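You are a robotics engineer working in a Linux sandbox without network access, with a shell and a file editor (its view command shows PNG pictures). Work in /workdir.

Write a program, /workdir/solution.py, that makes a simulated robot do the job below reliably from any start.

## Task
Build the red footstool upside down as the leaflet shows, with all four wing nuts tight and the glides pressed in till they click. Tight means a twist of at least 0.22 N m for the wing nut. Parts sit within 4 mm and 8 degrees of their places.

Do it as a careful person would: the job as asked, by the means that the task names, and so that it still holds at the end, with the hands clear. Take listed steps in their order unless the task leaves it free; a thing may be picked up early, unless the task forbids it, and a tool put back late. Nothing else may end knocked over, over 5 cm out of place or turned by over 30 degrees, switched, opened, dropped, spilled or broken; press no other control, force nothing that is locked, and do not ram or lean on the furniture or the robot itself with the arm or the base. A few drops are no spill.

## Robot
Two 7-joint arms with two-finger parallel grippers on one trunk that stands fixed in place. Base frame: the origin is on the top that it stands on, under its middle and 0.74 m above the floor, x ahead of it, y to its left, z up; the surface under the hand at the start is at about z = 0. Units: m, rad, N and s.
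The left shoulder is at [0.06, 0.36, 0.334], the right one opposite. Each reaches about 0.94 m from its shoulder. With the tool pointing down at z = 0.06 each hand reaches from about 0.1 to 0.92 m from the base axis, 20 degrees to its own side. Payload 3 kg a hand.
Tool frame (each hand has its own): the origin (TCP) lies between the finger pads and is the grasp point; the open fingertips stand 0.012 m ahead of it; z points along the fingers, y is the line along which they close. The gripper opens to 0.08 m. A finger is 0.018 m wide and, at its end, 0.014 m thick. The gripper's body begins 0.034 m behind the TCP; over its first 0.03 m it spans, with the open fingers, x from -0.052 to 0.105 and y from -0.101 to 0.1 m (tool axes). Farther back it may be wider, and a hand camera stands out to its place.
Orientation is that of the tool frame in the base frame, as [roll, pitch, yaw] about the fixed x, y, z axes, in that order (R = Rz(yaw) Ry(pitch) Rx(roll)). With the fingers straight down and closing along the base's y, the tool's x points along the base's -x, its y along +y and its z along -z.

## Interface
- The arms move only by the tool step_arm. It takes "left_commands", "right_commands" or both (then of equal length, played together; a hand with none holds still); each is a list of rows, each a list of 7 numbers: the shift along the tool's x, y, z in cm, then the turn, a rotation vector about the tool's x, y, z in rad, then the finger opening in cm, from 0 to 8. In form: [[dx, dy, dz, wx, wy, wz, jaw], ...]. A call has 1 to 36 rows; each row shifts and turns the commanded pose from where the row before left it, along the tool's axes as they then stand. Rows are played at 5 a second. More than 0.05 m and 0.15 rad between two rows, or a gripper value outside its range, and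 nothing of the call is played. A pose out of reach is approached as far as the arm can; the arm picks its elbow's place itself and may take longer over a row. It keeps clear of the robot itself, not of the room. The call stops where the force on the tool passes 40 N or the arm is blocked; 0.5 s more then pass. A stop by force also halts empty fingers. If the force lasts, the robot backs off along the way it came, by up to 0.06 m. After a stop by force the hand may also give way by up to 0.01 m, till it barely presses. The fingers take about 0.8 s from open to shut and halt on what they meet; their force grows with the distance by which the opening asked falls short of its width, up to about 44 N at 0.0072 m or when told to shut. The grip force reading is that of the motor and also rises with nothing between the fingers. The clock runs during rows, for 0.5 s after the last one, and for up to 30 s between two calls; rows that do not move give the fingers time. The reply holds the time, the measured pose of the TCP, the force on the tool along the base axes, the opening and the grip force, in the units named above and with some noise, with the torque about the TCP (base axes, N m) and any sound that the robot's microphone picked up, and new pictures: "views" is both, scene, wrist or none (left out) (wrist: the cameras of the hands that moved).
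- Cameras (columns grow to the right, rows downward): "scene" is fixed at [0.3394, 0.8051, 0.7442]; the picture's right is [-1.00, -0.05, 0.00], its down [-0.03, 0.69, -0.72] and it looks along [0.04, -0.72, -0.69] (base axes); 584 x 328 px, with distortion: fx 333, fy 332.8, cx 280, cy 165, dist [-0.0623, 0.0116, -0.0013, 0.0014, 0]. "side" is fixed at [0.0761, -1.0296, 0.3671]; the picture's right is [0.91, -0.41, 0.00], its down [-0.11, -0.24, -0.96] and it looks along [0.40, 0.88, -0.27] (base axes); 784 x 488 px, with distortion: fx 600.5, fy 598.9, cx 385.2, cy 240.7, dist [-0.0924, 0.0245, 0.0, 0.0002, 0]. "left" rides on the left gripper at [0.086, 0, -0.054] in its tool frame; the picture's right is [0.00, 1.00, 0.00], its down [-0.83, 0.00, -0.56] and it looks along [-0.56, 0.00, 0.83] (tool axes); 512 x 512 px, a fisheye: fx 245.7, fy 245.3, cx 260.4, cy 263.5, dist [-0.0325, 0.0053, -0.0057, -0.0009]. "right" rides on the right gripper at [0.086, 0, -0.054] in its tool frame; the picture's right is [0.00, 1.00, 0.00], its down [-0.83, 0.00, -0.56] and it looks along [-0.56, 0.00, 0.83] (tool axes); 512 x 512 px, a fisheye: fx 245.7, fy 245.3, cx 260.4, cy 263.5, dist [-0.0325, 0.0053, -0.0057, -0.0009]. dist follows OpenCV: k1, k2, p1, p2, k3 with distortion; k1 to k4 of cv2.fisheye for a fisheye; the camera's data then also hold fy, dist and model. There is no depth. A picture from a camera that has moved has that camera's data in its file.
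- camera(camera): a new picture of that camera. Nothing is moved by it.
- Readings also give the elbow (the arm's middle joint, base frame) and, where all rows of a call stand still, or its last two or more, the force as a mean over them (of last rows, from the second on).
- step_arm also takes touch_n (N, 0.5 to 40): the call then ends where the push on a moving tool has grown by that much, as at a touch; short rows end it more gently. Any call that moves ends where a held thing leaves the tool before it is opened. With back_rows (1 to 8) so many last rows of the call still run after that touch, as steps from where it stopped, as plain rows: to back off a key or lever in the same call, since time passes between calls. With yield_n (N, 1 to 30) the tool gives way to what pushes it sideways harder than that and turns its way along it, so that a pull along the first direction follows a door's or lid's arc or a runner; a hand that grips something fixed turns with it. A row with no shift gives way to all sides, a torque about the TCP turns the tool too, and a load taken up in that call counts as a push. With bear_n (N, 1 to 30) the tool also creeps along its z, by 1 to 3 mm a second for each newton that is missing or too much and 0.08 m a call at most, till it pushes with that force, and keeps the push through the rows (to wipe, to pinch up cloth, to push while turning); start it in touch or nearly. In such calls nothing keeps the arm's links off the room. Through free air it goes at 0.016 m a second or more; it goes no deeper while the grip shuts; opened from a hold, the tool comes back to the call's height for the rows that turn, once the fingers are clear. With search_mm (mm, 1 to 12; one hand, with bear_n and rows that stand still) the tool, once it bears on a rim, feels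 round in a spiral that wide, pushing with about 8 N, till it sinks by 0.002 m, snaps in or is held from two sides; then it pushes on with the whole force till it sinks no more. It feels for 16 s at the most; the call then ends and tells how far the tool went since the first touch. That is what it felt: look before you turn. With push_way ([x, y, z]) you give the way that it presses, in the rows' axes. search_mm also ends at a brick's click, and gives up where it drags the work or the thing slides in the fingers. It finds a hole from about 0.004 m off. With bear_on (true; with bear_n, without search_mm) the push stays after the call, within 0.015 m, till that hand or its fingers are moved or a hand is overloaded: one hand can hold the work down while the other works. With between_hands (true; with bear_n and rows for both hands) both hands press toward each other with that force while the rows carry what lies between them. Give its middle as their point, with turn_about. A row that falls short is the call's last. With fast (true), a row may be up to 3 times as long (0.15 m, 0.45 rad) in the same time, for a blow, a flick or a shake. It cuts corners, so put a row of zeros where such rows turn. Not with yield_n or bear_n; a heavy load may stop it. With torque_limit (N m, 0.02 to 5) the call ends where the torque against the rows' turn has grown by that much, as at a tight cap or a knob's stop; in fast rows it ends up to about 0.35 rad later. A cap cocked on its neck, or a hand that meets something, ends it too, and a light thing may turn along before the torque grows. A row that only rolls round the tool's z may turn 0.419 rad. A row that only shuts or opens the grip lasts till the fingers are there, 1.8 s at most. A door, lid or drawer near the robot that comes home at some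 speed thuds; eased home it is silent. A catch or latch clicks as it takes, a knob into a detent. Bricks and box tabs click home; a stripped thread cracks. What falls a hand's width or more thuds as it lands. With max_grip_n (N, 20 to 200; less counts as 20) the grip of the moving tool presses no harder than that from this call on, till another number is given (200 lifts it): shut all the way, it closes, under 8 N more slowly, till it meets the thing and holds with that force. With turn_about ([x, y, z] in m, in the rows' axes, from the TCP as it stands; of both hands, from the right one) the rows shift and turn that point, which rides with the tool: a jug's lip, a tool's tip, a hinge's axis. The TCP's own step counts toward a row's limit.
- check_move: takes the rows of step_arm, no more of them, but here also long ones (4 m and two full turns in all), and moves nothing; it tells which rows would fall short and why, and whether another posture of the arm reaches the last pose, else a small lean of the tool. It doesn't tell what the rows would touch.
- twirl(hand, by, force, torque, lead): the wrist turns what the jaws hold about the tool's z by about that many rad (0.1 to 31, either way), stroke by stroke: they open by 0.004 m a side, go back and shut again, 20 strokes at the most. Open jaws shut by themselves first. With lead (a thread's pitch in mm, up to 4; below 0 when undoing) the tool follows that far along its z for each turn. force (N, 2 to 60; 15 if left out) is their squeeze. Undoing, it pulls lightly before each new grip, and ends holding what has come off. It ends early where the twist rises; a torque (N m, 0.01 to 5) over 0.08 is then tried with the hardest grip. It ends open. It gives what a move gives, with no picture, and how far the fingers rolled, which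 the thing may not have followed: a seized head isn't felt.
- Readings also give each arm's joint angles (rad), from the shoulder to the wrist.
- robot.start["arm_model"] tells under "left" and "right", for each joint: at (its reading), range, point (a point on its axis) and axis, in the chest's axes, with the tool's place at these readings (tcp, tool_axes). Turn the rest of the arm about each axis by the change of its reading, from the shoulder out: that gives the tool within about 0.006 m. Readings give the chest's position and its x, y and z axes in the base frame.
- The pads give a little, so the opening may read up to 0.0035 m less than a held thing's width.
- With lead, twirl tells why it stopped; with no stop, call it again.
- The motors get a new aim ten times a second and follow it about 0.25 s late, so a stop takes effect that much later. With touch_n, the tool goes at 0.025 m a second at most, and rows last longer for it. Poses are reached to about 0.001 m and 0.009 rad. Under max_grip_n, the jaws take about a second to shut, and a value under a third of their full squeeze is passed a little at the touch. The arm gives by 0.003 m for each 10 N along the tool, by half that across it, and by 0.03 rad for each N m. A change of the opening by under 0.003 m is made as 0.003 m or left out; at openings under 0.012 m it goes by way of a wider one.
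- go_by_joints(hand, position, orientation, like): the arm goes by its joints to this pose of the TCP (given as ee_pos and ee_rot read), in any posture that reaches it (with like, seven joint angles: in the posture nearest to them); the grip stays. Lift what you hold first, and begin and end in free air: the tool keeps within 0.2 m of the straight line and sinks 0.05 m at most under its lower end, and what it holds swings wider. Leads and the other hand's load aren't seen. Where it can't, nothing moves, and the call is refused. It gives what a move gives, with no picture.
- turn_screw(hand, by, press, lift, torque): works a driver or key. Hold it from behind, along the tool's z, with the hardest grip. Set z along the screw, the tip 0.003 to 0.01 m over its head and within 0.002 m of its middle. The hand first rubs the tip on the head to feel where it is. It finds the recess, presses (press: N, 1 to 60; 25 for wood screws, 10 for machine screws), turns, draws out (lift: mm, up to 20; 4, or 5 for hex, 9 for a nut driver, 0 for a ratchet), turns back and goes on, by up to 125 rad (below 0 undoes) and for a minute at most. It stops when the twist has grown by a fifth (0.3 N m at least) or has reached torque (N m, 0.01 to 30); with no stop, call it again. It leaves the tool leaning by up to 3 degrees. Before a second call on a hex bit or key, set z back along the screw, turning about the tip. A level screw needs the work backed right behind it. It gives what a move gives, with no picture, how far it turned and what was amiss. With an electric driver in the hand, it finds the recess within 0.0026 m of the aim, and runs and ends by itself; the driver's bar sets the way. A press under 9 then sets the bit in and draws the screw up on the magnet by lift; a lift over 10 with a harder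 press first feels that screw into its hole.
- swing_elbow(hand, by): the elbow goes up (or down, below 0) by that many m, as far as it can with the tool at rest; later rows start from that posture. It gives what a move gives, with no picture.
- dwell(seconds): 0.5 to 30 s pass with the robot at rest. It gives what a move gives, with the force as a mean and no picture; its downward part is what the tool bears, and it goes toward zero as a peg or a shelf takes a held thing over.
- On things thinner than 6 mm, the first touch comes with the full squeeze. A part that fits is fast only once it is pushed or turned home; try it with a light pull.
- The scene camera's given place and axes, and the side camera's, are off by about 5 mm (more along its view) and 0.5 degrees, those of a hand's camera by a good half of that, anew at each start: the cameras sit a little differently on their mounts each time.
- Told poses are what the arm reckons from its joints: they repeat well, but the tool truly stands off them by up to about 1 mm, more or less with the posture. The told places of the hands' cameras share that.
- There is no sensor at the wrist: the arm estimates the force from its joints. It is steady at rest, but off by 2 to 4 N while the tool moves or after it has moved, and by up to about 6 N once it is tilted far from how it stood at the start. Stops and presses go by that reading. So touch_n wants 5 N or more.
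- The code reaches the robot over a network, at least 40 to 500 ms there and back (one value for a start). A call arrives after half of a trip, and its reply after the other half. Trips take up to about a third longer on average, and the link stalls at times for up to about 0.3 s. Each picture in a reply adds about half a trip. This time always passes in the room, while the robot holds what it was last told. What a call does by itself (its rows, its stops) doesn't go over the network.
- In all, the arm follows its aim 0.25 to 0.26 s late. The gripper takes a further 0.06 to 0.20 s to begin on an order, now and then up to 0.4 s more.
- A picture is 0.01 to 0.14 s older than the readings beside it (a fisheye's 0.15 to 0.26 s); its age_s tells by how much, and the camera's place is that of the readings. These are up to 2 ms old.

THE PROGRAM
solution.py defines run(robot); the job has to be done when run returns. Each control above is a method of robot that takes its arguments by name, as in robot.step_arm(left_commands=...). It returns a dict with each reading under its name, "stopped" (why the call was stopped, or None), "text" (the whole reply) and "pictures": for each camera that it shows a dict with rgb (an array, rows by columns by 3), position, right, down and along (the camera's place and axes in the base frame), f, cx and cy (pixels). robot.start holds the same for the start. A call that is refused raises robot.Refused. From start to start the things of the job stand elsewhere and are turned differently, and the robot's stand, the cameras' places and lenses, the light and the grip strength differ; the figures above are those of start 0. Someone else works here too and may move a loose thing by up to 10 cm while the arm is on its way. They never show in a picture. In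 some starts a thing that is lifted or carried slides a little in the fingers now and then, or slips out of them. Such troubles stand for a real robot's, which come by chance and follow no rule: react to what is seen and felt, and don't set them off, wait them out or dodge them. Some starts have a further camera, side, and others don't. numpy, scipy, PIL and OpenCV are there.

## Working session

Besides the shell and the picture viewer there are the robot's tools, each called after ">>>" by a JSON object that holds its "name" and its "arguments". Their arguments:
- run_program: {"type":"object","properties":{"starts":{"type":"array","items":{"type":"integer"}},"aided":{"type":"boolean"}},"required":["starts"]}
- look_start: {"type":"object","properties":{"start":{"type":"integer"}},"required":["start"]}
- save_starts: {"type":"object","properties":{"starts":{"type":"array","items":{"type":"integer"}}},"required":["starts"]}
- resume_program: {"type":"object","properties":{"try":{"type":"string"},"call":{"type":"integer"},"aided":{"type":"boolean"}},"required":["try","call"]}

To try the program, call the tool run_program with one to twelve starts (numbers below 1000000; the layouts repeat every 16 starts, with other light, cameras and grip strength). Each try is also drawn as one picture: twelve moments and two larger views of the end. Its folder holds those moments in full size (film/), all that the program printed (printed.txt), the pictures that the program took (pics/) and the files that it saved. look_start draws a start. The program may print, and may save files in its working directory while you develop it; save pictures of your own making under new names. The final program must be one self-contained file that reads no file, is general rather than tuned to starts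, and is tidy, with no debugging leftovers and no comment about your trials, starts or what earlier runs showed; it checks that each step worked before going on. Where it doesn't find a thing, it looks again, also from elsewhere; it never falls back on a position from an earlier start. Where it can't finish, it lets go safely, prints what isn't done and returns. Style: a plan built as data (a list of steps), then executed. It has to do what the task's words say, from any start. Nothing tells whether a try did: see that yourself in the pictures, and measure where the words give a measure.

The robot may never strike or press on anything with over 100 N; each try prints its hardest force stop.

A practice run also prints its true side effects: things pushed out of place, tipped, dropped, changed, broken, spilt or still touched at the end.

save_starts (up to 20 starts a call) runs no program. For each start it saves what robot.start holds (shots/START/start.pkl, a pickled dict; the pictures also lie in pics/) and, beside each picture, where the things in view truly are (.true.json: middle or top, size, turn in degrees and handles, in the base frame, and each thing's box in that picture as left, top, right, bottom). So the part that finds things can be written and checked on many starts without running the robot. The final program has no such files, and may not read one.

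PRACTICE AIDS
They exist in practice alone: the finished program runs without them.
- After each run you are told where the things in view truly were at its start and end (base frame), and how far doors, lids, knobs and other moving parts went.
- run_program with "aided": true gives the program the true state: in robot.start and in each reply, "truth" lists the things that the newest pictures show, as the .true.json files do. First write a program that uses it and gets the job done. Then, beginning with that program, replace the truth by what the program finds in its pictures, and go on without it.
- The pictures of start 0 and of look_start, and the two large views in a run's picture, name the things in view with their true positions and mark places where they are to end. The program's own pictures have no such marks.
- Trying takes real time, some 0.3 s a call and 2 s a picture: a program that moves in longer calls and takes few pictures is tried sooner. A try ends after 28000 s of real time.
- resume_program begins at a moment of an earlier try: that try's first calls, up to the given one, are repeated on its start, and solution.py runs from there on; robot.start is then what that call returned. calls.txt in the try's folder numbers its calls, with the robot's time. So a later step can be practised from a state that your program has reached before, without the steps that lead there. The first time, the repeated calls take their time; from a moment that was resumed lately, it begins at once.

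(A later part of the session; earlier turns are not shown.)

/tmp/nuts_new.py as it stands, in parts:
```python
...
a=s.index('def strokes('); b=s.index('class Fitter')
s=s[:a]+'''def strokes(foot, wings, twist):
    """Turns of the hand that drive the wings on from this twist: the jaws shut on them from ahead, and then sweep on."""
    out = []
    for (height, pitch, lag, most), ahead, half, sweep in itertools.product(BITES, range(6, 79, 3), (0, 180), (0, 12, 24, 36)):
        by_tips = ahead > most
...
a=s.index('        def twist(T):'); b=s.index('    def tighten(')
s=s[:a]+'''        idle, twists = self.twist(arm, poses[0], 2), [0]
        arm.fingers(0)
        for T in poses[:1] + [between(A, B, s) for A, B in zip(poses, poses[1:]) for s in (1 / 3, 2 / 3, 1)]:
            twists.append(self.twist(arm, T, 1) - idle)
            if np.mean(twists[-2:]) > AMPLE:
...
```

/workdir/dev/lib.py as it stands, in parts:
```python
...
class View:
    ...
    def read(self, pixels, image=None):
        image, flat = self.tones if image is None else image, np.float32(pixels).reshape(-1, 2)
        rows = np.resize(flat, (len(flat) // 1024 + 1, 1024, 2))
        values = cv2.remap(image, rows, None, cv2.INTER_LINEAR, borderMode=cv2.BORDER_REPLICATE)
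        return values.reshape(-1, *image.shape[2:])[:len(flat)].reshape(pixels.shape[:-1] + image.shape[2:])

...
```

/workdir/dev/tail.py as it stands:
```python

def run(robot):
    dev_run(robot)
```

```bash
cd /workdir; for n in 97 109 107; do echo == $n; grep -n -B7 -A3 "^!! TROUBLE" runs/038_start$n/log.txt | grep -v "cannot be set aside" | cut -c1-175 | tail -13; done; echo == 99; grep -nE "^(!!|-- (loosen|rake|aside|review)|== saved)|UNSURE|wiggle.*False" runs/038_start99/log.txt | cut -c1-150
```

```text
== 97
540-== saved s7_1 at call 332, cpu 104 t748 mem 446
541--- choose wing nut: l0.8 x0 z13 p-0 w14 from [526. 322.   0.] to [295. -73. 134.] (0.8s)
542-#333 t751.4 l step_ar left_=1 p [334.9 -69.4 258.6] F [-0.7 -0.6  0.8] M [ 0.01 -0.01 -0.3 ] w29.1 g0.0  
543-#334 t753.2 l go_by_j  p [412.5  24.  311.5] F [-0.4 -0.1  0.2] M [-0.04 -0.05 -0.11] w29.1 g0.0  
544-#335 t755.3 l go_by_j  p [526.3 322.1  78.2] F [-0.5  1.   0.3] M [-0.14 -0.01 -0.07] w29.1 g0.0  
545-#336 t756.4 l step_ar left_=2 views=wrist p [526.3 321.7  78. ] F [-0.8  0.7  0.1] M [-0.15 -0.01 -0.07] w29.1 g0.1  
546-  refit wing nut score 0.00 at [526.44 322.12   0.  ] yaw -14.2 tilt 0.0 moved [0. 0. 0.] [ 0. -0. -0.]
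547:!! TROUBLE the wing nut is not where it was < action set_in carry take see
548--- review [526.3 321.7  78. ]
549-#337 t760.1 l go_by_j  p [664.2 321.9 320.3] F [ 0.3 -0.3  0. ] M [-0.05  0.16 -0.22] w29.1 g0.0  
550-#338 t761.2 l step_ar left_=2 views=wrist p [664.3 322.  319.7] F [ 0.3 -0.3  0.2] M [-0.05  0.16 -0.22] w29.1 g0.0  
== 109
619-#393 t843.9 r go_by_j  p [ 516.  -122.5  250.6] F [-0.8  0.2  0.4] M [-0.11  0.03  0.08] w29.1 g0.0  
620-#394 t845.3 r go_by_j  p [521.8 -64.9  81.2] F [-2.2  0.2 -0.1] M [ 0.2  -0.02  0.03] w29.1 g0.0  
621-#395 t846.3 r step_ar right=2 views=wrist p [521.7 -64.9  81. ] F [-2.3  0.1 -0.2] M [ 0.21 -0.01  0.04] w29.1 g0.0  
622-  refit wing nut score 0.79 at [521.47 -63.85  -0.  ] yaw -167.3 tilt 0.0 moved [-0.04 -0.68 -0.  ] [ 0.   -0.   -0.37]
623-#396 t848.8 r step_ar right=8 touch=10.937840772230178 p [521.5 -64.   45.2] F [-1.6 -1.8  0.3] M [ 0.28 -0.06 -0.08] w29.1 g0.1  
624-#397 t849.8 r step_ar right=2 views=wrist p [521.5 -63.9  45.5] F [-1.5 -1.7  0.4] M [ 0.28 -0.06 -0.08] w29.1 g0.0  
625-  refit wing nut score 0.00 at [521.58 -64.14  -0.  ] yaw -167.4 tilt 0.0 moved [-0.04  0.31 -0.  ] [-0.   -0.   -0.04]
626:!! TROUBLE the wing nut is not where it was < action set_in carry take see
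627-#398 t852.4 r step_ar right=3 p [521.9 -63.4  81.4] F [-1.4 -2.2 -0.1] M [ 0.24  0.   -0.24] w29.1 g0.0  
628--- review [521.5 -63.9  45.5]
629-#399 t855.5 r go_by_j  p [528.5 -75.8 203.5] F [-3.7 -0.9  1.3] M [ 0.3  -0.31  0.01] w29.1 g0.1  
== 107
273--- choose long rail: r1.7 x-40 z30 p0 w17 d25 held to [289.  15.  68.] (0.6s)
274-#163 t327.7 r go_by_j  p [289.   54.9 285.3] F [-0.5  0.2 -1.1] M [ 0.09 -0.19 -0.15] w15.9 g31.5  
275-#164 t328.6 r step_ar right=2 views=wrist p [289.1  54.9 285.5] F [-0.7  0.3 -1. ] M [ 0.1  -0.18 -0.15] w15.9 g31.0  
276-  held long rail score 0.83 at [289.14  14.75 255.39] yaw -89.7 tilt 0.4 moved [ 0.01 -0.1   0.56] [-0.11  0.22 -0.05]
277-  top True at [364.11  15.7    0.29] moved [-0.08  0.22  0.18] 0.0
278-#165 t329.8 r step_ar right=1 p [289.   55.8 286.6] F [-0.6  0.3 -1.9] M [ 0.1  -0.21 -0.18] w15.9 g31.3  
279-#166 t333.1 r step_ar right=27 touch=10.000018356435993 p [289.4  55.9 236.1] F [ 0.3 -1.5  1.1] M [ 0.28 -0.01 -0.17] w15.9 g30.7 stopped in row 13 (right hand): TOUCH 
280:!! TROUBLE the right hand met something < set_in carry insert feel reach
281-#167 t334.6 r step_ar right=4 p [288.9  55.1 284.2] F [-0.3  0.9 -2.7] M [-0.14 -0.1  -0.28] w15.9 g30.6  
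282-#168 t335.5 r step_ar right=2 views=wrist p [289.   55.2 284.1] F [-0.3  0.9 -2.6] M [-0.14 -0.11 -0.28] w15.9 g30.5  
283-  held long rail score 0.27 at [288.49  15.58 253.29] yaw -92.3 tilt 1.3 moved [-0.56  0.88  0.54] [1.11 0.31 2.48]
== 99
83:== saved s0_1 at call 33, cpu 37 t104 mem 387
84:-- loosen leg [496.39  15.85  19.18]
85:-- aside leg: None (0.2s)
86:!! TROUBLE the leg cannot be set aside < make_room <lambda> _loosen loosen put_aside
87:-- aside glide: r1.3 x-0 z9 p180 w24 from [ 517. -118.   22.] SPOT tilt180 to [ 600. -540.   22.] (0.4s)
111:-- loosen leg [496.39  15.85  19.18]
112:-- aside leg: None (0.2s)
113:!! TROUBLE the leg cannot be set aside < make_room <lambda> _loosen loosen put_aside
114:-- rake long rail: r23.3 x-15 z30 p-20 w16 d4 from [ 490. -375.   -0.] SPOT tilt90 to [471. -29.  94.] (7.2s) [30.06  0.02  0.  ] result [487.65 1
115:-- rake long cleat: None (21.7s)
116:-- rake short cleat: None (2.1s)
141:-- aside long rail: r0.7 x-16 z29 p-21 w17 held SPOT tilt0 to [420. 380.   0.] (0.5s)
152:-- review [509.54  17.31  19.18]
165:-- loosen leg [507.37  16.3   18.98]
166:-- aside leg: None (0.3s)
167:!! TROUBLE the leg cannot be set aside < make_room <lambda> _loosen loosen put_aside
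168:-- rake long rail: r13.8 x-15 z30 p-20 w16 d4 from [419. 381.  -0.] SPOT tilt90 to [504. -56.  93.] (2.6s) [47.69 15.23  0.  ] result [487.9  100.
169:-- rake long cleat: r19.0 x12 z15 p-0 w24 d4 from [ 256. -430.   -0.] SPOT tilt90 to [475. 118. 118.] (11.8s) [  31.95 -100.08    0.  ] result [50
170:-- rake short cleat: None (0.9s)
193:-- aside long rail: r1.1 x-15 z30 p-20 w17 held SPOT tilt0 to [ 460. -340.    0.] (0.6s)
204:-- review [541.31  29.93  18.98]
229:-- loosen short cleat [  49.75 -214.87    5.84]
230:-- aside short cleat: None (0.1s)
231:!! TROUBLE the short cleat cannot be set aside < make_room <lambda> _loosen loosen put_aside
232:-- rake long rail: r13.1 x-15 z30 p-20 w16 d4 from [ 461. -340.   -0.] SPOT tilt90 to [ -17. -224.   93.] (3.4s) [11.8  48.59  0.  ] result [  52.
233:-- rake long cleat: None (18.2s)
259:-- aside long rail: r1.2 x-16 z30 p-20 w17 held SPOT tilt0 to [ 460. -340.    0.] (0.7s)
276:-- review [  52.29 -199.44    5.84]
289:== saved s1_1 at call 162, cpu 178 t513 mem 543
304:!! TROUBLE the leg slipped out of the fingers < rise reach move play check_hold
306:-- review [540.8  24.4  90.5]
366:== saved s2_1 at call 202, cpu 188 t613 mem 692
400:== saved s2_2 at call 223, cpu 192 t661 mem 692
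439:== saved s2_3 at call 245, cpu 194 t705 mem 692
475:== saved s2_4 at call 268, cpu 199 t756 mem 692
496:== saved s3_1 at call 280, cpu 200 t785 mem 692
512:!! TROUBLE the long rail slipped out of the fingers < rise reach move play check_hold
514:-- review [ 474.7 -331.2   95.4]
564:== saved s4_1 at call 325, cpu 210 t901 mem 692
605:== saved s4_2 at call 351, cpu 214 t969 mem 692
644:== saved s5_1 at call 378, cpu 222 t1038 mem 692
683:== saved s5_2 at call 405, cpu 226 t1104 mem 692
734:== saved s6_1 at call 439, cpu 242 t1202 mem 692
803:== saved s7_1 at call 488, cpu 256 t1327 mem 692
846:== saved s8_1 at call 518, cpu 262 t1391 mem 692
901:== saved s8_2 at call 556, cpu 271 t1470 mem 692
933:== saved s8_3 at call 577, cpu 275 t1517 mem 692
969:== saved s8_4 at call 602, cpu 282 t1574 mem 692
1160:== saved s9_1 at call 734, cpu 313 t1861 mem 692
1227:== saved s9_2 at call 783, cpu 325 t1991 mem 692
1371:== saved s9_3 at call 884, cpu 356 t2235 mem 692
1558:== saved s9_4 at call 1014, cpu 406 t2545 mem 692
1619:== saved s10_1 at call 1056, cpu 413 t2632 mem 692
1652:== saved s10_2 at call 1076, cpu 417 t2675 mem 692
1667:== saved failed at call 1088, cpu 419 t2701 mem 692
```

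```bash
cd /workdir; sed -n '255,330p' runs/038_start107/log.txt | cut -c1-175; cd dev; python3 vv.py 038_start107 1.1 1 164 168
```

```text
#151 t303.5 r step_ar right=6 touch=10.00000011281667 p [ 551.  -276.7   30.3] F [-0.7  0.  -0.4] M [ 0.07 -0.09 -0.05] w32.0 g0.0  
#152 t304.7 r step_ar right=1 p [ 551.  -276.7   30.3] F [-0.4  0.4 -0.3] M [ 0.08 -0.06 -0.08] w15.9 g31.2  
#153 t306.3 r step_ar right=5 p [ 550.6 -277.5  102.7] F [-0.9  0.1 -2.9] M [ 0.    0.01 -0.09] w15.9 g31.0  
#154 t307.3 r step_ar right=2 views=wrist p [ 550.7 -277.3  102.4] F [-0.9  0.2 -2.8] M [-0.01 -0.03 -0.1 ] w15.9 g30.7  
  held long rail score 0.94 at [ 564.71 -281.56   72.69] yaw -16.1 tilt 0.5 moved [-0.25  0.46 -0.31] [ 0.5  -0.13  0.23]
#155 t310.1 r go_by_j  p [ 475.5 -128.6  376.2] F [-0.7  1.  -1.9] M [-0.17 -0.02 -0.16] w15.9 g30.7  
#156 t312.5 r go_by_j  p [289.6  30.4 286.4] F [-0.2 -0.3 -1.7] M [ 0.22 -0.2  -0.07] w15.9 g31.3  
#157 t313.5 r step_ar right=2 views=wrist p [289.9  30.3 286.6] F [-0.2 -0.3 -1.7] M [ 0.21 -0.21 -0.08] w15.9 g30.9  
  held long rail score 0.87 at [289.84  15.03 256.79] yaw -89.7 tilt 0.5 moved [ 0.38 -0.1   0.19] [-0.14  0.17 -0.13]
  top True at [364.37  15.39   0.45] moved [-0.34 -0.17 -0.17] 0.0
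#158 t314.7 r step_ar right=1 p [289.9  30.3 286.3] F [-0.2 -0.2 -1.8] M [ 0.2  -0.2  -0.07] w15.9 g30.8  
#159 t320.7 r step_ar right=27 touch=10.000080809955772 p [288.5  30.4 156.8] F [-0.7 -0.8 -1.6] M [ 0.21 -0.08  0.01] w15.9 g30.8  
#160 t321.5 r step_ar right=1 touch=10.000080809955772 p [289.9  29.9 155.9] F [-0.5 -0.1 -2.9] M [ 0.12 -0.08 -0.07] w15.9 g31.7  
#161 t322.4 r step_ar right=2 views=wrist p [289.9  30.1 155.4] F [-0.6  0.  -3.1] M [ 0.11 -0.11 -0.08] w15.9 g30.7  
  held long rail score 0.64 at [289.54  14.91 125.7 ] yaw -89.8 tilt 0.4 moved [-0.16 -0.02 -0.07] [-0.04 -0.03  0.06]
  SLID [24.84  0.04 -0.16] [-0.05 -0.14  0.07] score 0.91
  top True at [364.11  15.61   0.12] moved [-0.17  0.17 -0.33] 0.0
#162 t325.5 r step_ar right=9 p [290.4  30.1 286. ] F [-1.2  0.5 -1.9] M [-0.01 -0.16 -0.1 ] w15.9 g30.7  
-- choose long rail: r1.7 x-40 z30 p0 w17 d25 held to [289.  15.  68.] (0.6s)
#163 t327.7 r go_by_j  p [289.   54.9 285.3] F [-0.5  0.2 -1.1] M [ 0.09 -0.19 -0.15] w15.9 g31.5  
#164 t328.6 r step_ar right=2 views=wrist p [289.1  54.9 285.5] F [-0.7  0.3 -1. ] M [ 0.1  -0.18 -0.15] w15.9 g31.0  
  held long rail score 0.83 at [289.14  14.75 255.39] yaw -89.7 tilt 0.4 moved [ 0.01 -0.1   0.56] [-0.11  0.22 -0.05]
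  top True at [364.11  15.7    0.29] moved [-0.08  0.22  0.18] 0.0
#165 t329.8 r step_ar right=1 p [289.   55.8 286.6] F [-0.6  0.3 -1.9] M [ 0.1  -0.21 -0.18] w15.9 g31.3  
#166 t333.1 r step_ar right=27 touch=10.000018356435993 p [289.4  55.9 236.1] F [ 0.3 -1.5  1.1] M [ 0.28 -0.01 -0.17] w15.9 g30.7 stopped in row 13 (right hand): TOUCH 
!! TROUBLE the right hand met something < set_in carry insert feel reach
#167 t334.6 r step_ar right=4 p [288.9  55.1 284.2] F [-0.3  0.9 -2.7] M [-0.14 -0.1  -0.28] w15.9 g30.6  
#168 t335.5 r step_ar right=2 views=wrist p [289.   55.2 284.1] F [-0.3  0.9 -2.6] M [-0.14 -0.11 -0.28] w15.9 g30.5  
  held long rail score 0.27 at [288.49  15.58 253.29] yaw -92.3 tilt 1.3 moved [-0.56  0.88  0.54] [1.11 0.31 2.48]
  SLID [-2.3   0.15 18.84] [  0.18 -23.3   -0.05] score 0.52
-- review [289.4  55.9 236.1]
#169 t337.7 r go_by_j  p [292.7  51.5 303. ] F [-1.8 -0.4 -1.7] M [ 0.06 -0.22 -0.32] w15.9 g30.9  
#170 t339.1 r go_by_j  p [305.2  28.  239.8] F [-0.1  0.2 -1.3] M [-0.15 -0.16 -0.09] w15.9 g30.4  
#171 t340.1 r step_ar right=2 views=wrist p [305.3  28.1 240.2] F [-0.1  0.3 -1.3] M [-0.15 -0.17 -0.11] w15.9 g30.8  
#172 t341.7 r go_by_j  p [302.3 -27.7 365.1] F [ 0.  -0.1 -3. ] M [ 0.    0.05 -0.14] w15.9 g30.6  
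#173 t342.9 r go_by_j  p [289.4 -82.9 320.3] F [ 0.6  1.6 -0.6] M [-0.06  0.13 -0.13] w15.9 g31.1  
#174 t343.9 r step_ar right=2 views=wrist p [289.4 -82.7 320.3] F [ 0.7  1.8 -0.5] M [-0.12  0.14 -0.18] w15.9 g31.0  
#175 t345.5 r go_by_j  p [284.9 -39.9 350.4] F [ 0.2  1.5 -2.2] M [-0.11 -0.01  0.01] w15.9 g31.1  
#176 t347.5 r go_by_j  p [262.3  39.8 240.3] F [-0.6 -0.3 -0.1] M [ 0.14 -0.13 -0.12] w15.9 g30.9  
#177 t348.5 r step_ar right=2 views=wrist p [262.2  39.9 239.9] F [-1.9  0.4 -1.1] M [ 0.14 -0.25 -0.09] w15.9 g31.0  
  top True at [364.06  15.54   0.56] moved [ 0.12 -0.08  0.27] -0.1
  refit wing nut score 0.84 at [225.89 -12.99   0.  ] yaw 106.7 tilt 0.0 moved [0.16 0.49 0.  ] [-0.    0.   -2.36]
  refit glide score 0.72 at [179.27  12.86   0.  ] yaw -106.8 tilt 0.0 moved [ 0.44 -0.66  0.  ] [-0.  0. -0.]
  hints []
-- choose long rail: r4.8 x-45 z32 p23 w17 held SPOT tilt0 to [ 580. -260.    0.] (5.1s)
#178 t356.9 r go_by_j  p [332.9  19.6 343.2] F [-1.9  0.  -2.3] M [-0.08 -0.19 -0.04] w15.9 g30.4  
#179 t358.7 r go_by_j  p [451.6 -77.3 453.2] F [-0.1  0.8 -2.3] M [-0.24 -0.09 -0.22] w15.9 g30.5  
#180 t360.8 r go_by_j  p [ 558.5 -221.4  102.3] F [-0.5 -0.4 -1.3] M [-0.03 -0.12  0.01] w15.9 g31.0  
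#181 t361.8 r step_ar right=2 views=wrist p [ 558.4 -221.2  102.5] F [-0.6 -0.4 -1.4] M [-0.06 -0.15  0.03] w15.9 g31.4  
  held long rail score 0.42 at [ 579.97 -259.52   69.95] yaw -60.0 tilt 1.2 moved [-0.19  0.03  0.19] [ 0.04 -1.14  0.06]
  SLID [-26.39  -0.04 -12.27] [-0.   -1.91  0.1 ] score 1.03
#182 t365.6 r step_ar right=14 touch=10.660516943621023 p [ 572.2 -246.5   39. ] F [-0.1  0.3 -1.6] M [-0.04 -0.14 -0.14] w15.9 g31.2  
#183 t367.9 r step_ar right=9 touch=6 p [ 572.  -246.1   29.8] F [-1.3  1.   2.1] M [-0.36 -0.28 -0.18] w15.9 g31.2  
#184 t368.9 r step_ar right=1 p [ 572.  -246.1   29. ] F [-1.2  1.3  0.7] M [-0.12 -0.26 -0.12] w24.8 g0.2  
#185 t370.5 r step_ar right=5 p [ 572.2 -246.8  102.3] F [-1.   1.3  0.6] M [-0.21 -0.12 -0.16] w24.8 g0.0  
#186 t371.5 r step_ar right=2 views=wrist p [ 572.  -246.6  102.2] F [-0.9  1.5 -0.1] M [-0.27 -0.14 -0.18] w24.8 g0.0  
  refit long rail score 0.92 at [ 579.28 -259.58    0.  ] yaw -60.0 tilt 0.0 moved [-0.72 -0.41  0.  ] [0.   0.   0.03]
-- choose long rail: r1.5 x-15 z30 p-0 w16 d25 from [ 579. -260.    0.] to [289.  15.  69.] (2.1s)
#187 t374.7 r step_ar right=1 p [ 572.  -246.6  102.1] F [-0.8  1.5 -0.2] M [-0.26 -0.13 -0.18] w31.9 g0.0  
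#188 t376.6 r go_by_j  p [ 572.2 -246.1  103.2] F [-0.1 -1.2 -1.1] M [ 0.05 -0.1  -0.17] w31.9 g0.1  
#189 t377.6 r step_ar right=2 views=wrist p [ 572.1 -246.4  103. ] F [-0.2 -1.1 -1.2] M [ 0.02 -0.1  -0.18] w31.9 g0.0  
  refit long rail score 0.87 at [ 579.42 -260.      0.  ] yaw -60.0 tilt 0.0 moved [ 0.43 -0.09  0.  ] [ 0.    0.   -0.07]
#190 t380.1 r step_ar right=9 touch=10.000000000023967 p [ 572.  -246.3   60. ] F [-0.5 -0.7 -0.1] M [ 0.08 -0.14 -0.1 ] w31.9 g0.1  
#191 t381.1 r step_ar right=2 views=wrist p [ 572.  -246.3   60.3] F [-0.4 -0.7  0. ] M [ 0.08 -0.14 -0.1 ] w31.9 g0.0  
  refit long rail score 0.61 at [ 579.13 -260.14    0.02] yaw -60.1 tilt 0.0 moved [-0.03 -0.33  0.02] [-0.   -0.   -0.05]
#192 t383.3 r step_ar right=6 touch=10.000000011572634 p [ 571.  -246.8   30.4] F [-1.  -0.6 -0.8] M [ 0.13 -0.22 -0.14] w31.9 g0.1  
#193 t384.3 r step_ar right=1 p [ 571.1 -246.7   30.6] F [-0.3 -0.2 -0.7] M [ 0.1  -0.19 -0.16] w15.9 g31.0  
#194 t385.9 r step_ar right=5 p [ 570.7 -246.9  103.1] F [-1.3  0.3 -2.4] M [-0.01 -0.17 -0.22] w15.9 g30.6  
#195 t386.9 r step_ar right=2 views=wrist p [ 570.8 -246.9  102.9] F [-1.3  0.3 -2.5] M [ 0.   -0.17 -0.23] w15.9 g31.1  
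  held long rail score 0.93 at [ 578.26 -260.3    73.01] yaw -60.1 tilt 0.5 moved [ 0.48  0.46 -0.17] [ 0.5  -0.06  0.25]
#196 t389.0 r go_by_j  p [484.4 -89.3 327.1] F [-0.1 -1.  -2.5] M [ 0.    0.02 -0.11] w15.9 g31.1  
#197 t390.7 r go_by_j  p [288.6  30.4 286.2] F [ 0.4 -0.7 -2. ] M [ 0.19 -0.03 -0.08] w15.9 g30.9  
#198 t391.7 r step_ar right=2 views=wrist p [289.   30.4 286.5] F [ 0.3 -0.9 -2.1] M [ 0.19 -0.07 -0.1 ] w15.9 g31.4  
  held long rail score 0.88 at [288.86  14.88 256.34] yaw -89.6 tilt 0.3 moved [-0.03 -0.08  0.33] [-0.13  0.24 -0.15]
  top True at [363.99  15.6    0.26] moved [-0.25 -0.07 -0.3 ] 0.1
#199 t392.9 r step_ar right=1 p [289.   30.4 286.5] F [ 0.3 -0.9 -2.1] M [ 0.18 -0.06 -0.09] w15.9 g31.4  
```

View /workdir/pics/tmp.png

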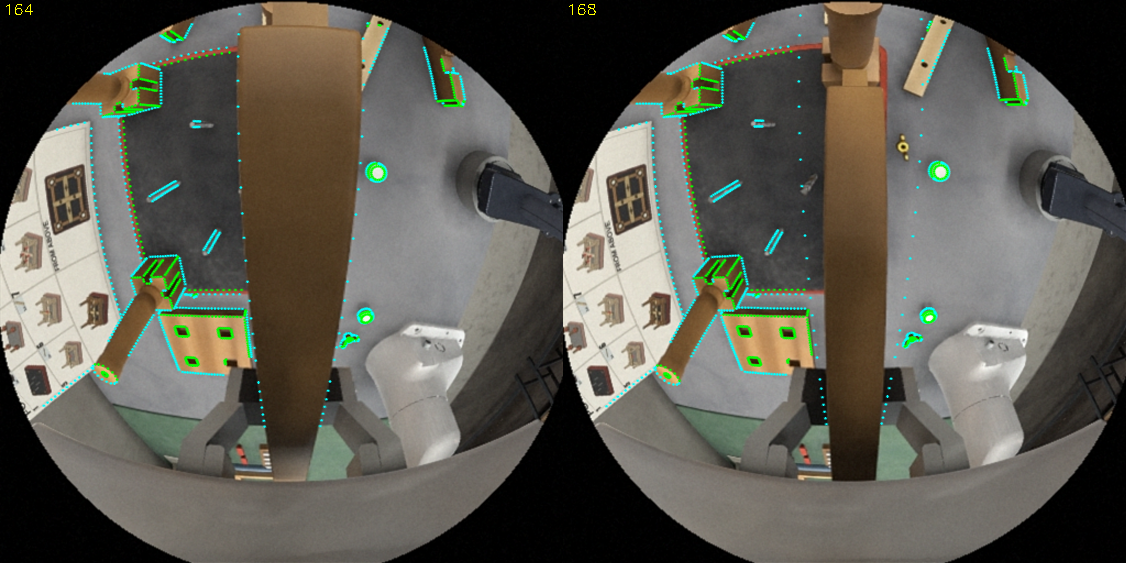

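```bash
cd /workdir; cat build.sh; python3 - <<'EOF'
import ast,re,collections
s=open('dev/lib.py').read(); t=ast.parse(s)
words=collections.Counter(re.findall(r'[A-Za-z_]\w*',s))
defs=set()
for n in ast.walk(t):
    if isinstance(n,(ast.FunctionDef,ast.ClassDef)): defs.add(n.name)
    if isinstance(n,ast.Name) and isinstance(n.ctx,ast.Store): defs.add(n.id)
    if isinstance(n,ast.Attribute) and isinstance(n.ctx,ast.Store): defs.add(n.attr)
    if isinstance(n,ast.alias): defs.add(n.asname or n.name)
print('once:',[d for d in defs if words[d]==1])
for f in ast.walk(t):
    if isinstance(f,ast.FunctionDef):
        loads={n.id for n in ast.walk(f) if isinstance(n,ast.Name) and isinstance(n.ctx,ast.Load)}
        st={n.id for n in ast.walk(f) if isinstance(n,ast.Name) and isinstance(n.ctx,ast.Store)}|{a.arg for a in f.args.args}
        un=st-loads-{'_','self'}
        if un: print('unused in',f.name,un)
L=[len(l) for l in s.split('\n')]; print(len(L),'lines; >120:',sum(l>120 for l in L),'>130:',sum(l>130 for l in L),'>140:',sum(l>140 for l in L),max(L))
EOF
```

```text
#!/bin/bash
# build.sh [tail.py] : concatenates src/*.py (+ harness + tail) into solution.py ; lib.py is the same without tail
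cd /workdir; cat src/*.py > dev/lib.py
if [ -n "$1" ]; then cat dev/lib.py dev/harness.py "$@" > solution.py; else cp dev/lib.py solution.py; fi
python3 -m py_compile solution.py
once: ['__add__', '__len__', 'run']
2576 lines; >120: 114 >130: 37 >140: 4 143
```

>>> {"name": "run_program", "arguments": {"starts": [124,115,122,111,104,100]}}

```text
start 124: the program ran to its end; ended at 2387 s after 1071 calls; force stops 0; side effects: none; picture: runs/039_start124/film.png
truly, at the start (base frame, m): padded footstool top middle [0.309, 0.074, 0.069], turned -85.0 degrees; turned leg middle [0.489, 0.183, 0.089], turned -38.0 degrees; turned leg middle [0.139, 0.116, 0.089], turned -174.0 degrees; turned leg middle [0.438, 0.163, 0.02], turned -4.0 degrees; turned leg middle [0.571, 0.365, 0.089], turned 8.0 degrees; long rail middle [0.359, -0.298, 0.024], turned -91.0 degrees; long rail middle [0.456, -0.307, 0.024], turned 56.0 degrees; notched rail middle [0.405, -0.124, 0.024], turned 169.0 degrees; notched rail middle [0.308, -0.238, 0.024], turned -90.0 degrees; long cleat middle [0.255, -0.223, 0.006], turned -90.0 degrees; short cleat middle [0.01, -0.22, 0.006], turned -42.0 degrees; wing nut middle [0.477, 0.483, 0.01], turned 60.0 degrees; wing nut middle [0.341, 0.527, 0.01], turned -155.0 degrees; wing nut middle [0.397, 0.494, 0.01], turned -107.0 degrees; wing nut middle [0.18, 0.387, 0.01], turned -114.0 degrees; floor glide middle [0.251, 0.584, 0.011], turned -63.0 degrees
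truly, at the end (base frame, m): 
move parts that would get shut in: the right arm finds no free path
move parts that would get shut in: the short cleat is not where it was
slide the long rails into the slots: the right hand met something
slide the long rails into the slots: the right hand met something
slide the long rails into the slots: the long rail does not get to its place
slide the long rails into the slots: the right hand met something
slide the long rails into the slots: the right hand met something
slide the long rails into the slots: the right hand met something
slide the long rails into the slots: the right hand met something
slide the long rails into the slots: the right hand met something
slide the long rails into the slots: the long rail does not get to its place
slide the long rails into the slots: the right hand met something
FAILED slide the long rails into the slots

start 115: the program ran to its end; ended at 2362 s after 986 calls; force stops 0; side effects: none; picture: runs/039_start115/film.png
truly, at the start (base frame, m): padded footstool top middle [0.341, -0.062, 0.069], turned -90.0 degrees; turned leg middle [0.196, 0.444, 0.089], turned 127.0 degrees; turned leg middle [0.175, -0.012, 0.089], turned 87.0 degrees; turned leg middle [0.497, 0.015, 0.02], turned 91.0 degrees; turned leg middle [0.543, 0.233, 0.089], turned 6.0 degrees; long rail middle [0.338, -0.493, 0.024], turned 13.0 degrees; long rail middle [0.49, -0.376, 0.024], turned -111.0 degrees; notched rail middle [0.365, -0.59, 0.024], turned -163.0 degrees; notched rail middle [0.598, -0.337, 0.024], turned 69.0 degrees; long cleat middle [0.255, -0.431, 0.006], turned 1.0 degrees; short cleat middle [0.05, -0.215, 0.006], turned -14.0 degrees; wing nut middle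 [0.074, 0.229, 0.01], turned -5.0 degrees; wing nut middle [0.343, 0.375, 0.01], turned -156.0 degrees; wing nut middle [0.188, 0.107, 0.01], turned 121.0 degrees; wing nut middle [0.213, 0.228, 0.01], turned 130.0 degrees; floor glide middle [0.46, 0.325, 0.011], turned 18.0 degrees
truly, at the end (base frame, m): padded footstool top middle [0.342, -0.059, 0.069], turned -92.0 degrees; turned leg middle [0.412, -0.172, 0.144], turned 87.0 degrees; turned leg middle [0.27, 0.055, 0.144], turned -92.0 degrees; turned leg middle [0.262, -0.166, 0.144], turned -2.0 degrees; turned leg middle [0.42, 0.049, 0.144], turned 176.0 degrees; long rail middle [0.266, -0.056, 0.092], turned 88.0 degrees; long rail middle [0.416, -0.062, 0.092], turned -92.0 degrees; notched rail middle [0.338, -0.168, 0.092], turned 178.0 degrees; notched rail middle [0.345, 0.053, 0.092], turned 178.0 degrees; long cleat middle [0.342, -0.058, 0.11], turned -92.0 degrees; short cleat middle [0.341, -0.06, 0.122], turned 178.0 degrees; wing nut middle [0.34, -0.117, 0.126], turned 105.0 degrees; wing nut middle [0.382, -0.06, 0.138], turned 155.0 degrees; wing nut middle [0.302, -0.057, 0.138], turned -44.0 degrees; wing nut middle [0.344, -0.001, 0.126], turned -91.0 degrees; floor glide middle [0.27, 0.055, 0.233], turned 159.0 degrees
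set the legs into the sockets, slots inward: the leg slipped out of the fingers
start the wing nuts on the studs: the wing nut slipped out of the fingers
DONE 645

start 122: the program ran to its end; ended at 1859 s after 936 calls; force stops 0; side effects: none; picture: runs/039_start122/film.png
truly, at the start (base frame, m): padded footstool top middle [0.347, -0.175, 0.069], turned -94.0 degrees; turned leg middle [0.537, -0.066, 0.089], turned 84.0 degrees; turned leg middle [0.516, -0.183, 0.089], turned -24.0 degrees; turned leg middle [0.672, 0.13, 0.089], turned 162.0 degrees; turned leg middle [0.16, -0.024, 0.089], turned -2.0 degrees; long rail middle [0.428, -0.5, 0.024], turned -93.0 degrees; long rail middle [0.528, -0.513, 0.024], turned -102.0 degrees; notched rail middle [0.365, -0.434, 0.024], turned -91.0 degrees; notched rail middle [0.245, -0.41, 0.024], turned -101.0 degrees; long cleat middle [0.29, -0.601, 0.006], turned 106.0 degrees; short cleat middle [0.19, -0.291, 0.006], turned 95.0 degrees; wing nut middle [0.105, -0.222, 0.01], turned -83.0 degrees; wing nut middle [0.442, 0.286, 0.01], turned 83.0 degrees; wing nut middle [0.228, 0.036, 0.01], turned -175.0 degrees; wing nut middle [0.162, 0.049, 0.01], turned 67.0 degrees; floor glide middle [0.055, 0.067, 0.011], turned -90.0 degrees
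truly, at the end (base frame, m): padded footstool top middle [0.336, -0.164, 0.069], turned -92.0 degrees; turned leg middle [0.266, -0.051, 0.144], turned -93.0 degrees; turned leg middle [0.415, -0.058, 0.144], turned 178.0 degrees; turned leg middle [0.256, -0.27, 0.144], turned -2.0 degrees; turned leg middle [0.406, -0.276, 0.144], turned 87.0 degrees; long rail middle [0.26, -0.161, 0.092], turned 87.0 degrees; long rail middle [0.411, -0.167, 0.092], turned 88.0 degrees; notched rail middle [0.331, -0.272, 0.092], turned -2.0 degrees; notched rail middle [0.34, -0.054, 0.092], turned -3.0 degrees; long cleat middle [0.335, -0.163, 0.11], turned 87.0 degrees; short cleat middle [0.335, -0.164, 0.122], turned 178.0 degrees; wing nut middle [0.333, -0.222, 0.126], turned -73.0 degrees; wing nut middle [0.338, -0.106, 0.126], turned 177.0 degrees; wing nut middle [0.376, -0.165, 0.138], turned 47.0 degrees; wing nut middle [0.296, -0.162, 0.138], turned -123.0 degrees; floor glide middle [0.256, -0.27, 0.233], turned -29.0 degrees
set the glides into the legs: the glide does not go in
DONE 501

start 111: the program ran to its end; ended at 2718 s after 1186 calls; force stops 0; side effects: none; picture: runs/039_start111/film.png
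truly, at the start (base frame, m): padded footstool top middle [0.292, -0.117, 0.069], turned -88.0 degrees; turned leg middle [0.342, 0.315, 0.089], turned -56.0 degrees; turned leg middle [-0.007, 0.146, 0.089], turned 68.0 degrees; turned leg middle [0.563, 0.159, 0.089], turned 121.0 degrees; turned leg middle [0.511, -0.013, 0.089], turned 21.0 degrees; long rail middle [0.415, -0.425, 0.024], turned -87.0 degrees; long rail middle [0.474, -0.389, 0.024], turned 94.0 degrees; notched rail middle [0.342, -0.489, 0.024], turned 70.0 degrees; notched rail middle [0.383, -0.642, 0.024], turned 23.0 degrees; long cleat middle [0.279, -0.45, 0.006], turned -87.0 degrees; short cleat middle [0.187, -0.427, 0.006], turned 88.0 degrees; wing nut middle [0.075, -0.059, 0.01], turned 90.0 degrees; wing nut middle [0.137, -0.246, 0.01], turned 15.0 degrees; wing nut middle [0.16, 0.088, 0.01], turned 161.0 degrees; wing nut middle [0.215, 0.32, 0.01], turned -132.0 degrees; floor glide middle [0.036, -0.075, 0.011], turned -87.0 degrees
truly, at the end (base frame, m): padded footstool top middle [0.291, -0.118, 0.069], turned -91.0 degrees; turned leg middle [0.218, -0.007, 0.144], turned -92.0 degrees; turned leg middle [0.213, -0.227, 0.144], turned -2.0 degrees; turned leg middle [0.363, -0.231, 0.144], turned 87.0 degrees; turned leg middle [0.367, -0.011, 0.144], turned 179.0 degrees; long rail middle [0.216, -0.117, 0.092], turned 89.0 degrees; long rail middle [0.366, -0.12, 0.092], turned -91.0 degrees; notched rail middle [0.288, -0.228, 0.092], turned 179.0 degrees; notched rail middle [0.293, -0.008, 0.092], turned 179.0 degrees; long cleat middle [0.291, -0.119, 0.11], turned 89.0 degrees; short cleat middle [0.291, -0.118, 0.122], turned 179.0 degrees; wing nut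 middle [0.289, -0.176, 0.126], turned -145.0 degrees; wing nut middle [0.251, -0.117, 0.138], turned -81.0 degrees; wing nut middle [0.292, -0.06, 0.126], turned -114.0 degrees; wing nut middle [0.331, -0.119, 0.138], turned -125.0 degrees; floor glide middle [0.213, -0.227, 0.233], turned 40.0 degrees
slide the notched rails into the slots, notch up: the notched rail slipped out of the fingers
lay the short cleat over its studs: the short cleat slipped out of the fingers
press the glides till they click: the glide did not click
press the glides till they click: the glide did not click
press the glides till they click: the glide did not click
press the glides till they click: the glide did not click
press the glides till they click: the glide did not click
press the glides till they click: the glide did not click
press the glides till they click: the glide did not click
press the glides till they click: the glide did not click
press the glides till they click: the glide did not click
press the glides till they click: the glide did not click
FAILED press the glides till they click

start 104: the program ran to its end; ended at 2390 s after 982 calls; force stops 0; side effects: none; picture: runs/039_start104/film.png
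truly, at the start (base frame, m): padded footstool top middle [0.339, 0.038, 0.069], turned -92.0 degrees; turned leg middle [0.389, 0.318, 0.096], turned 91.0 degrees; turned leg middle [0.396, 0.501, 0.089], turned 103.0 degrees; turned leg middle [0.547, 0.437, 0.089], turned 151.0 degrees; turned leg middle [0.545, 0.363, 0.089], turned 102.0 degrees; long rail middle [0.409, -0.26, 0.024], turned -79.0 degrees; long rail middle [0.549, 0.002, 0.024], turned -93.0 degrees; notched rail middle [0.481, -0.273, 0.024], turned 87.0 degrees; notched rail middle [0.419, -0.483, 0.024], turned -134.0 degrees; long cleat middle [0.293, -0.27, 0.006], turned 98.0 degrees; short cleat middle [0.142, -0.161, 0.006], turned -8.0 degrees; wing nut middle [0.225, 0.404, 0.01], turned -92.0 degrees; wing nut middle [0.22, 0.229, 0.01], turned -37.0 degrees; wing nut middle [0.326, 0.53, 0.01], turned -144.0 degrees; wing nut middle [0.191, 0.349, 0.01], turned 54.0 degrees; floor glide middle [0.543, 0.29, 0.011], turned -131.0 degrees
truly, at the end (base frame, m): padded footstool top middle [0.331, 0.051, 0.069], turned -101.0 degrees; turned leg middle [0.279, 0.173, 0.144], turned -103.0 degrees; turned leg middle [0.425, 0.144, 0.144], turned 171.0 degrees; turned leg middle [0.383, -0.071, 0.144], turned 78.0 degrees; turned leg middle [0.236, -0.043, 0.144], turned -11.0 degrees; long rail middle [0.257, 0.065, 0.092], turned -101.0 degrees; long rail middle [0.405, 0.037, 0.092], turned 79.0 degrees; notched rail middle [0.351, 0.159, 0.092], turned -11.0 degrees; notched rail middle [0.31, -0.058, 0.092], turned 169.0 degrees; long cleat middle [0.331, 0.05, 0.11], turned -101.0 degrees; short cleat middle [0.33, 0.05, 0.122], turned -11.0 degrees; wing nut middle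 [0.32, -0.006, 0.126], turned 143.0 degrees; wing nut middle [0.292, 0.059, 0.138], turned 138.0 degrees; wing nut middle [0.37, 0.043, 0.138], turned 61.0 degrees; wing nut middle [0.342, 0.108, 0.126], turned -58.0 degrees; floor glide middle [0.279, 0.173, 0.235], turned 174.0 degrees
move parts that would get shut in: the long cleat slipped out of the fingers
move parts that would get shut in: the short cleat slipped out of the fingers
slide the long rails into the slots: the long rail slipped out of the fingers
set the glides into the legs: the glide is out of reach
set the glides into the legs: the glide is out of reach
set the glides into the legs: the glide is out of reach
set the glides into the legs: the glide is out of reach
set the glides into the legs: the glide is out of reach
set the glides into the legs: the glide is out of reach
set the glides into the legs: the glide is out of reach
set the glides into the legs: the glide is out of reach
set the glides into the legs: the glide is out of reach
FAILED set the glides into the legs

start 100: the program ran to its end; ended at 1768 s after 857 calls; force stops 0; side effects: none; picture: runs/039_start100/film.png
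truly, at the start (base frame, m): padded footstool top middle [0.362, -0.204, 0.069], turned -92.0 degrees; turned leg middle [0.333, 0.258, 0.089], turned 92.0 degrees; turned leg middle [0.175, 0.204, 0.089], turned 180.0 degrees; turned leg middle [0.564, 0.017, 0.089], turned 76.0 degrees; turned leg middle [0.531, -0.09, 0.089], turned 156.0 degrees; long rail middle [0.455, -0.487, 0.024], turned -86.0 degrees; long rail middle [0.522, -0.473, 0.024], turned -96.0 degrees; notched rail middle [0.182, -0.24, 0.024], turned 108.0 degrees; notched rail middle [0.405, -0.596, 0.024], turned -100.0 degrees; long cleat middle [0.314, -0.512, 0.006], turned -90.0 degrees; short cleat middle [0.186, -0.509, 0.006], turned 44.0 degrees; wing nut middle [0.453, -0.03, 0.01], turned 3.0 degrees; wing nut middle [0.671, 0.047, 0.01], turned 122.0 degrees; wing nut middle [0.553, 0.166, 0.01], turned -14.0 degrees; wing nut middle [0.134, -0.032, 0.01], turned -83.0 degrees; floor glide middle [0.115, 0.03, 0.011], turned 49.0 degrees
truly, at the end (base frame, m): padded footstool top middle [0.356, -0.208, 0.069], turned -92.0 degrees; turned leg middle [0.278, -0.315, 0.144], turned -2.0 degrees; turned leg middle [0.285, -0.095, 0.144], turned -94.0 degrees; turned leg middle [0.428, -0.32, 0.144], turned 88.0 degrees; turned leg middle [0.435, -0.101, 0.144], turned 178.0 degrees; long rail middle [0.281, -0.205, 0.092], turned 88.0 degrees; long rail middle [0.431, -0.21, 0.092], turned 88.0 degrees; notched rail middle [0.352, -0.318, 0.092], turned 178.0 degrees; notched rail middle [0.359, -0.098, 0.092], turned -2.0 degrees; long cleat middle [0.356, -0.207, 0.11], turned 88.0 degrees; short cleat middle [0.356, -0.208, 0.122], turned -1.0 degrees; wing nut middle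 [0.354, -0.266, 0.126], turned -69.0 degrees; wing nut middle [0.316, -0.207, 0.138], turned -114.0 degrees; wing nut middle [0.358, -0.15, 0.126], turned -179.0 degrees; wing nut middle [0.396, -0.209, 0.138], turned 18.0 degrees; floor glide middle [0.278, -0.315, 0.233], turned 56.0 degrees
DONE 392
```

```bash
cd /workdir; grep -nE "^(!!|-- (loosen|rake|aside|review|choose)|== saved)|UNSURE|wiggle" runs/039_start124/log.txt | grep -v "cannot be set aside\|: None" | cut -c1-140 | head -90
```

```text
82:== saved s0_1 at call 32, cpu 36 t92 mem 365
83:-- loosen leg [439.19 161.95  20.07]
86:-- aside leg: r0.4 x0 z152 p-0 w24 from [490. 182.   0.] SPOT tilt0 to [ 600. -400.    0.] (0.1s)
112:-- loosen leg [439.19 161.95  20.07]
117:-- rake short cleat: r13.6 x-32 z16 p50 w24 d4 from [  11. -221.    0.] SPOT tilt90 to [418. 246.  83.] (1.9s) [49.82 -4.26  0.  ] resul
119:!! TROUBLE the right arm finds no free path < rake carry take travel follow_path
120:-- review [ 599.7 -400.5  232.2]
130:-- loosen leg [439.19 161.95  20.07]
135:-- rake short cleat: r14.1 x-65 z16 p40 w24 d4 from [  11. -221.    0.] SPOT tilt90 to [418. 246.  83.] (2.2s) [49.82 -4.26  0.  ] resul
163:-- aside short cleat: r9.4 x-68 z16 p63 w24 held SPOT tilt63 to [ 595. -277.   76.] (0.3s)
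174:!! TROUBLE the short cleat is not where it was < rake put_aside carry set_down see
175:-- review [ 581.4 -269.8  211.1]
186:-- loosen leg [439.19 161.95  20.07]
191:-- rake short cleat: r12.5 x-26 z16 p-30 w24 d4 from [ 578. -224.   -0.] SPOT tilt90 to [418. 246.  83.] (1.2s) [49.82 -4.26  0.  ] resu
216:-- aside short cleat: r2.7 x-26 z15 p-30 w24 d3 held SPOT tilt0 to [ 160. -180.    0.] (0.4s)
229:-- review [454.44 157.34  20.07]
242:-- loosen wing nut [181.12 386.08  10.88]
247:-- rake short cleat: l11.5 x0 z14 p-10 w24 d4 from [ 160. -180.    0.] SPOT tilt90 to [171. 351.  83.] (4.3s) [ 17.59 143.93   0.  ] res
275:-- aside short cleat: l0.4 x1 z13 p-10 w24 d3 held SPOT tilt0 to [560. 540.   0.] (0.3s)
286:-- review [198.11 525.04  10.88]
299:-- loosen glide [179.73 267.92  10.9 ]
302:-- rake long rail: r12.6 x0 z30 p-20 w16 d4 from [ 456. -308.    0.] SPOT tilt90 to [160. 296.  94.] (4.8s) [ -4.9 -29.6   0. ] result [
304:-- rake short cleat: l13.4 x-12 z15 p-20 w24 d4 from [560. 539.   0.] SPOT tilt90 to [179. 297.  83.] (2.7s) [ -4.9 -29.6   0. ] result 
330:-- aside long rail: r0.8 x-1 z29 p-20 w17 held SPOT tilt0 to [ 560. -240.    0.] (1.1s)
344:-- review [175.65 243.25  10.9 ]
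357:== saved s1_1 at call 204, cpu 192 t546 mem 870
358:-- choose leg: l8.9 x-0 z47 p85 w44 d3 from [496. 241.  26.] SPOT tilt0 to [260. 520.   0.] (3.0s)
388:-- choose leg: l0.4 x0 z152 p-0 w24 from [572. 364.  -0.] to [393. -30.  55.] (0.4s)
421:== saved s2_1 at call 246, cpu 201 t641 mem 889
422:-- choose leg: r0.8 x0 z152 p-0 w24 from [140. 115.   0.] to [227. 177.  55.] (0.2s)
460:== saved s2_2 at call 272, cpu 205 t687 mem 889
461:-- choose leg: r0.4 x0 z152 p-0 w24 from [ 601. -400.    0.] to [376. 189.  55.] (0.3s)
494:== saved s2_3 at call 293, cpu 208 t728 mem 889
495:-- choose leg: l2.5 x0 z152 p20 w24 from [261. 520.   0.] to [244. -42.  55.] (0.4s)
530:== saved s2_4 at call 316, cpu 211 t773 mem 889
563:== saved s3_1 at call 340, cpu 214 t816 mem 890
564:-- choose long rail: r1.9 x-15 z30 p-0 w16 d25 from [ 560. -240.    0.] to [385.  80.  68.] (2.0s)
593:-- choose long rail: r4.5 x-65 z30 p0 w17 held SPOT tilt0 to [ 540. -280.    0.] (4.9s)
604:-- choose long rail: r1.4 x-15 z30 p-0 w16 d25 from [ 540. -230.    0.] to [385.  79.  68.] (2.0s)
630:-- choose long rail: r4.5 x-65 z30 p0 w17 held SPOT tilt0 to [ 540. -280.    0.] (5.0s)
642:-- choose long rail: r1.5 x-15 z30 p-0 w16 d25 from [ 539. -230.    0.] to [385.  79.  68.] (1.3s)
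667:-- choose long rail: r1.8 x-41 z31 p0 w17 d25 held to [235.  67.  68.] (0.6s)
674:!! TROUBLE the right hand met something < set_in carry insert feel reach
679:-- review [231.4 108.2 236. ]
693:-- choose long rail: r4.8 x-47 z33 p22 w17 held SPOT tilt0 to [ 540. -280.    0.] (4.8s)
705:-- choose long rail: r1.6 x15 z30 p-0 w16 d25 from [ 540. -281.    0.] to [384.  80.  68.] (1.6s)
731:-- choose long rail: r4.5 x65 z31 p0 w17 held SPOT tilt0 to [ 540. -280.    0.] (3.3s)
742:-- choose long rail: r1.4 x15 z30 p-0 w16 d25 from [ 540. -230.    0.] to [384.  79.  68.] (1.5s)
767:-- choose long rail: r1.6 x40 z30 p0 w17 d25 held to [235.  67.  68.] (0.4s)
774:!! TROUBLE the right hand met something < set_in carry insert feel reach
779:-- review [231.6 107.8 236.3]
793:-- choose long rail: r4.8 x43 z30 p24 w17 held SPOT tilt0 to [ 540. -280.    0.] (5.3s)
806:-- choose long rail: r1.6 x-15 z30 p-0 w16 d25 from [ 540. -281.    0.] to [384.  80.  68.] (2.1s)
832:-- choose long rail: r4.5 x-66 z30 p0 w17 held SPOT tilt0 to [ 540. -280.    0.] (5.6s)
844:-- choose long rail: r1.4 x-15 z30 p-0 w16 d25 from [ 540. -230.    0.] to [384.  79.  68.] (1.9s)
869:-- choose long rail: r4.5 x-66 z31 p-0 w17 held SPOT tilt0 to [ 540. -280.    0.] (3.5s)
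880:-- choose long rail: r1.4 x-15 z30 p-0 w16 d25 from [ 539. -230.    0.] to [384.  79.  68.] (1.9s)
905:-- choose long rail: r4.5 x-65 z30 p0 w17 held SPOT tilt0 to [ 540. -280.    0.] (5.1s)
917:-- choose long rail: r1.5 x-15 z30 p-0 w16 d25 from [ 540. -231.    0.] to [385.  79.  68.] (1.7s)
943:-- choose long rail: r4.5 x-65 z30 p-0 w17 held SPOT tilt0 to [ 540. -280.    0.] (5.6s)
954:-- choose long rail: r1.5 x-15 z30 p-0 w16 d25 from [ 540. -230.    0.] to [385.  79.  68.] (1.8s)
980:!! TROUBLE the long rail does not get to its place < run dev_run carry_out action set_in
983:-- review [384.1  95.6 284.2]
995:-- choose long rail: r4.6 x-65 z31 p-0 w17 held SPOT tilt0 to [ 540. -280.    0.] (4.5s)
1008:-- choose long rail: r1.4 x-15 z30 p-0 w16 d25 from [ 540. -230.    0.] to [384.  80.  68.] (1.1s)
1034:-- choose long rail: r1.7 x-40 z31 p0 w17 d25 held to [385.  79.  68.] (0.5s)
1043:!! TROUBLE the right hand met something < set_in carry insert feel reach
1049:-- review [389.   40.3 235.2]
1061:-- choose long rail: r4.8 x-44 z32 p23 w17 held SPOT tilt0 to [ 540. -280.    0.] (5.2s)
1073:-- choose long rail: r1.6 x15 z30 p-0 w16 d25 from [ 540. -280.    0.] to [384.  80.  68.] (2.0s)
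1099:-- choose long rail: r1.6 x40 z31 p0 w17 d25 held to [235.  67.  68.] (0.5s)
1113:-- choose long rail: r4.7 x40 z30 p24 w17 held SPOT tilt0 to [ 540. -280.    0.] (5.8s)
1126:-- choose long rail: r1.6 x-15 z30 p-0 w16 d25 from [ 540. -281.    0.] to [384.  80.  68.] (1.9s)
1152:-- choose long rail: r1.9 x-41 z30 p-0 w17 d25 held to [235.  67.  68.] (0.4s)
1159:!! TROUBLE the right hand met something < set_in carry insert feel reach
1164:-- review [232.3 109.4 236.8]
1179:-- choose long rail: r4.8 x-41 z29 p25 w17 held SPOT tilt0 to [ 540. -280.    0.] (5.7s)
1192:-- choose long rail: r1.6 x15 z30 p-0 w16 d25 from [ 540. -280.    0.] to [384.  80.  68.] (2.1s)
1219:-- choose long rail: r4.5 x66 z30 p0 w17 held SPOT tilt0 to [ 540. -280.    0.] (5.1s)
1230:-- choose long rail: r1.4 x15 z30 p-0 w16 d25 from [ 540. -229.    0.] to [384.  79.  68.] (1.9s)
1256:-- choose long rail: r1.9 x40 z30 p0 w17 d25 held to [384.  79.  68.] (0.4s)
1265:!! TROUBLE the right hand met something < set_in carry insert feel reach
1271:-- review [388.1  39.  237.5]
1283:-- choose long rail: r4.8 x44 z30 p25 w17 held SPOT tilt0 to [ 540. -280.    0.] (6.2s)
1295:-- choose long rail: r1.6 x-15 z30 p-0 w16 d25 from [ 540. -280.    0.] to [385.  79.  68.] (1.8s)
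1321:-- choose long rail: r1.8 x-40 z31 p-0 w17 d25 held to [235.  67.  68.] (0.5s)
1328:!! TROUBLE the right hand met something < set_in carry insert feel reach
1333:-- review [231.6 108.4 234.3]
1348:-- choose long rail: r4.7 x-36 z30 p26 w17 held SPOT tilt0 to [ 540. -280.    0.] (7.6s)
1361:-- choose long rail: r1.6 x15 z30 p-0 w16 d25 from [ 541. -281.    0.] to [384.  80.  68.] (2.0s)
```

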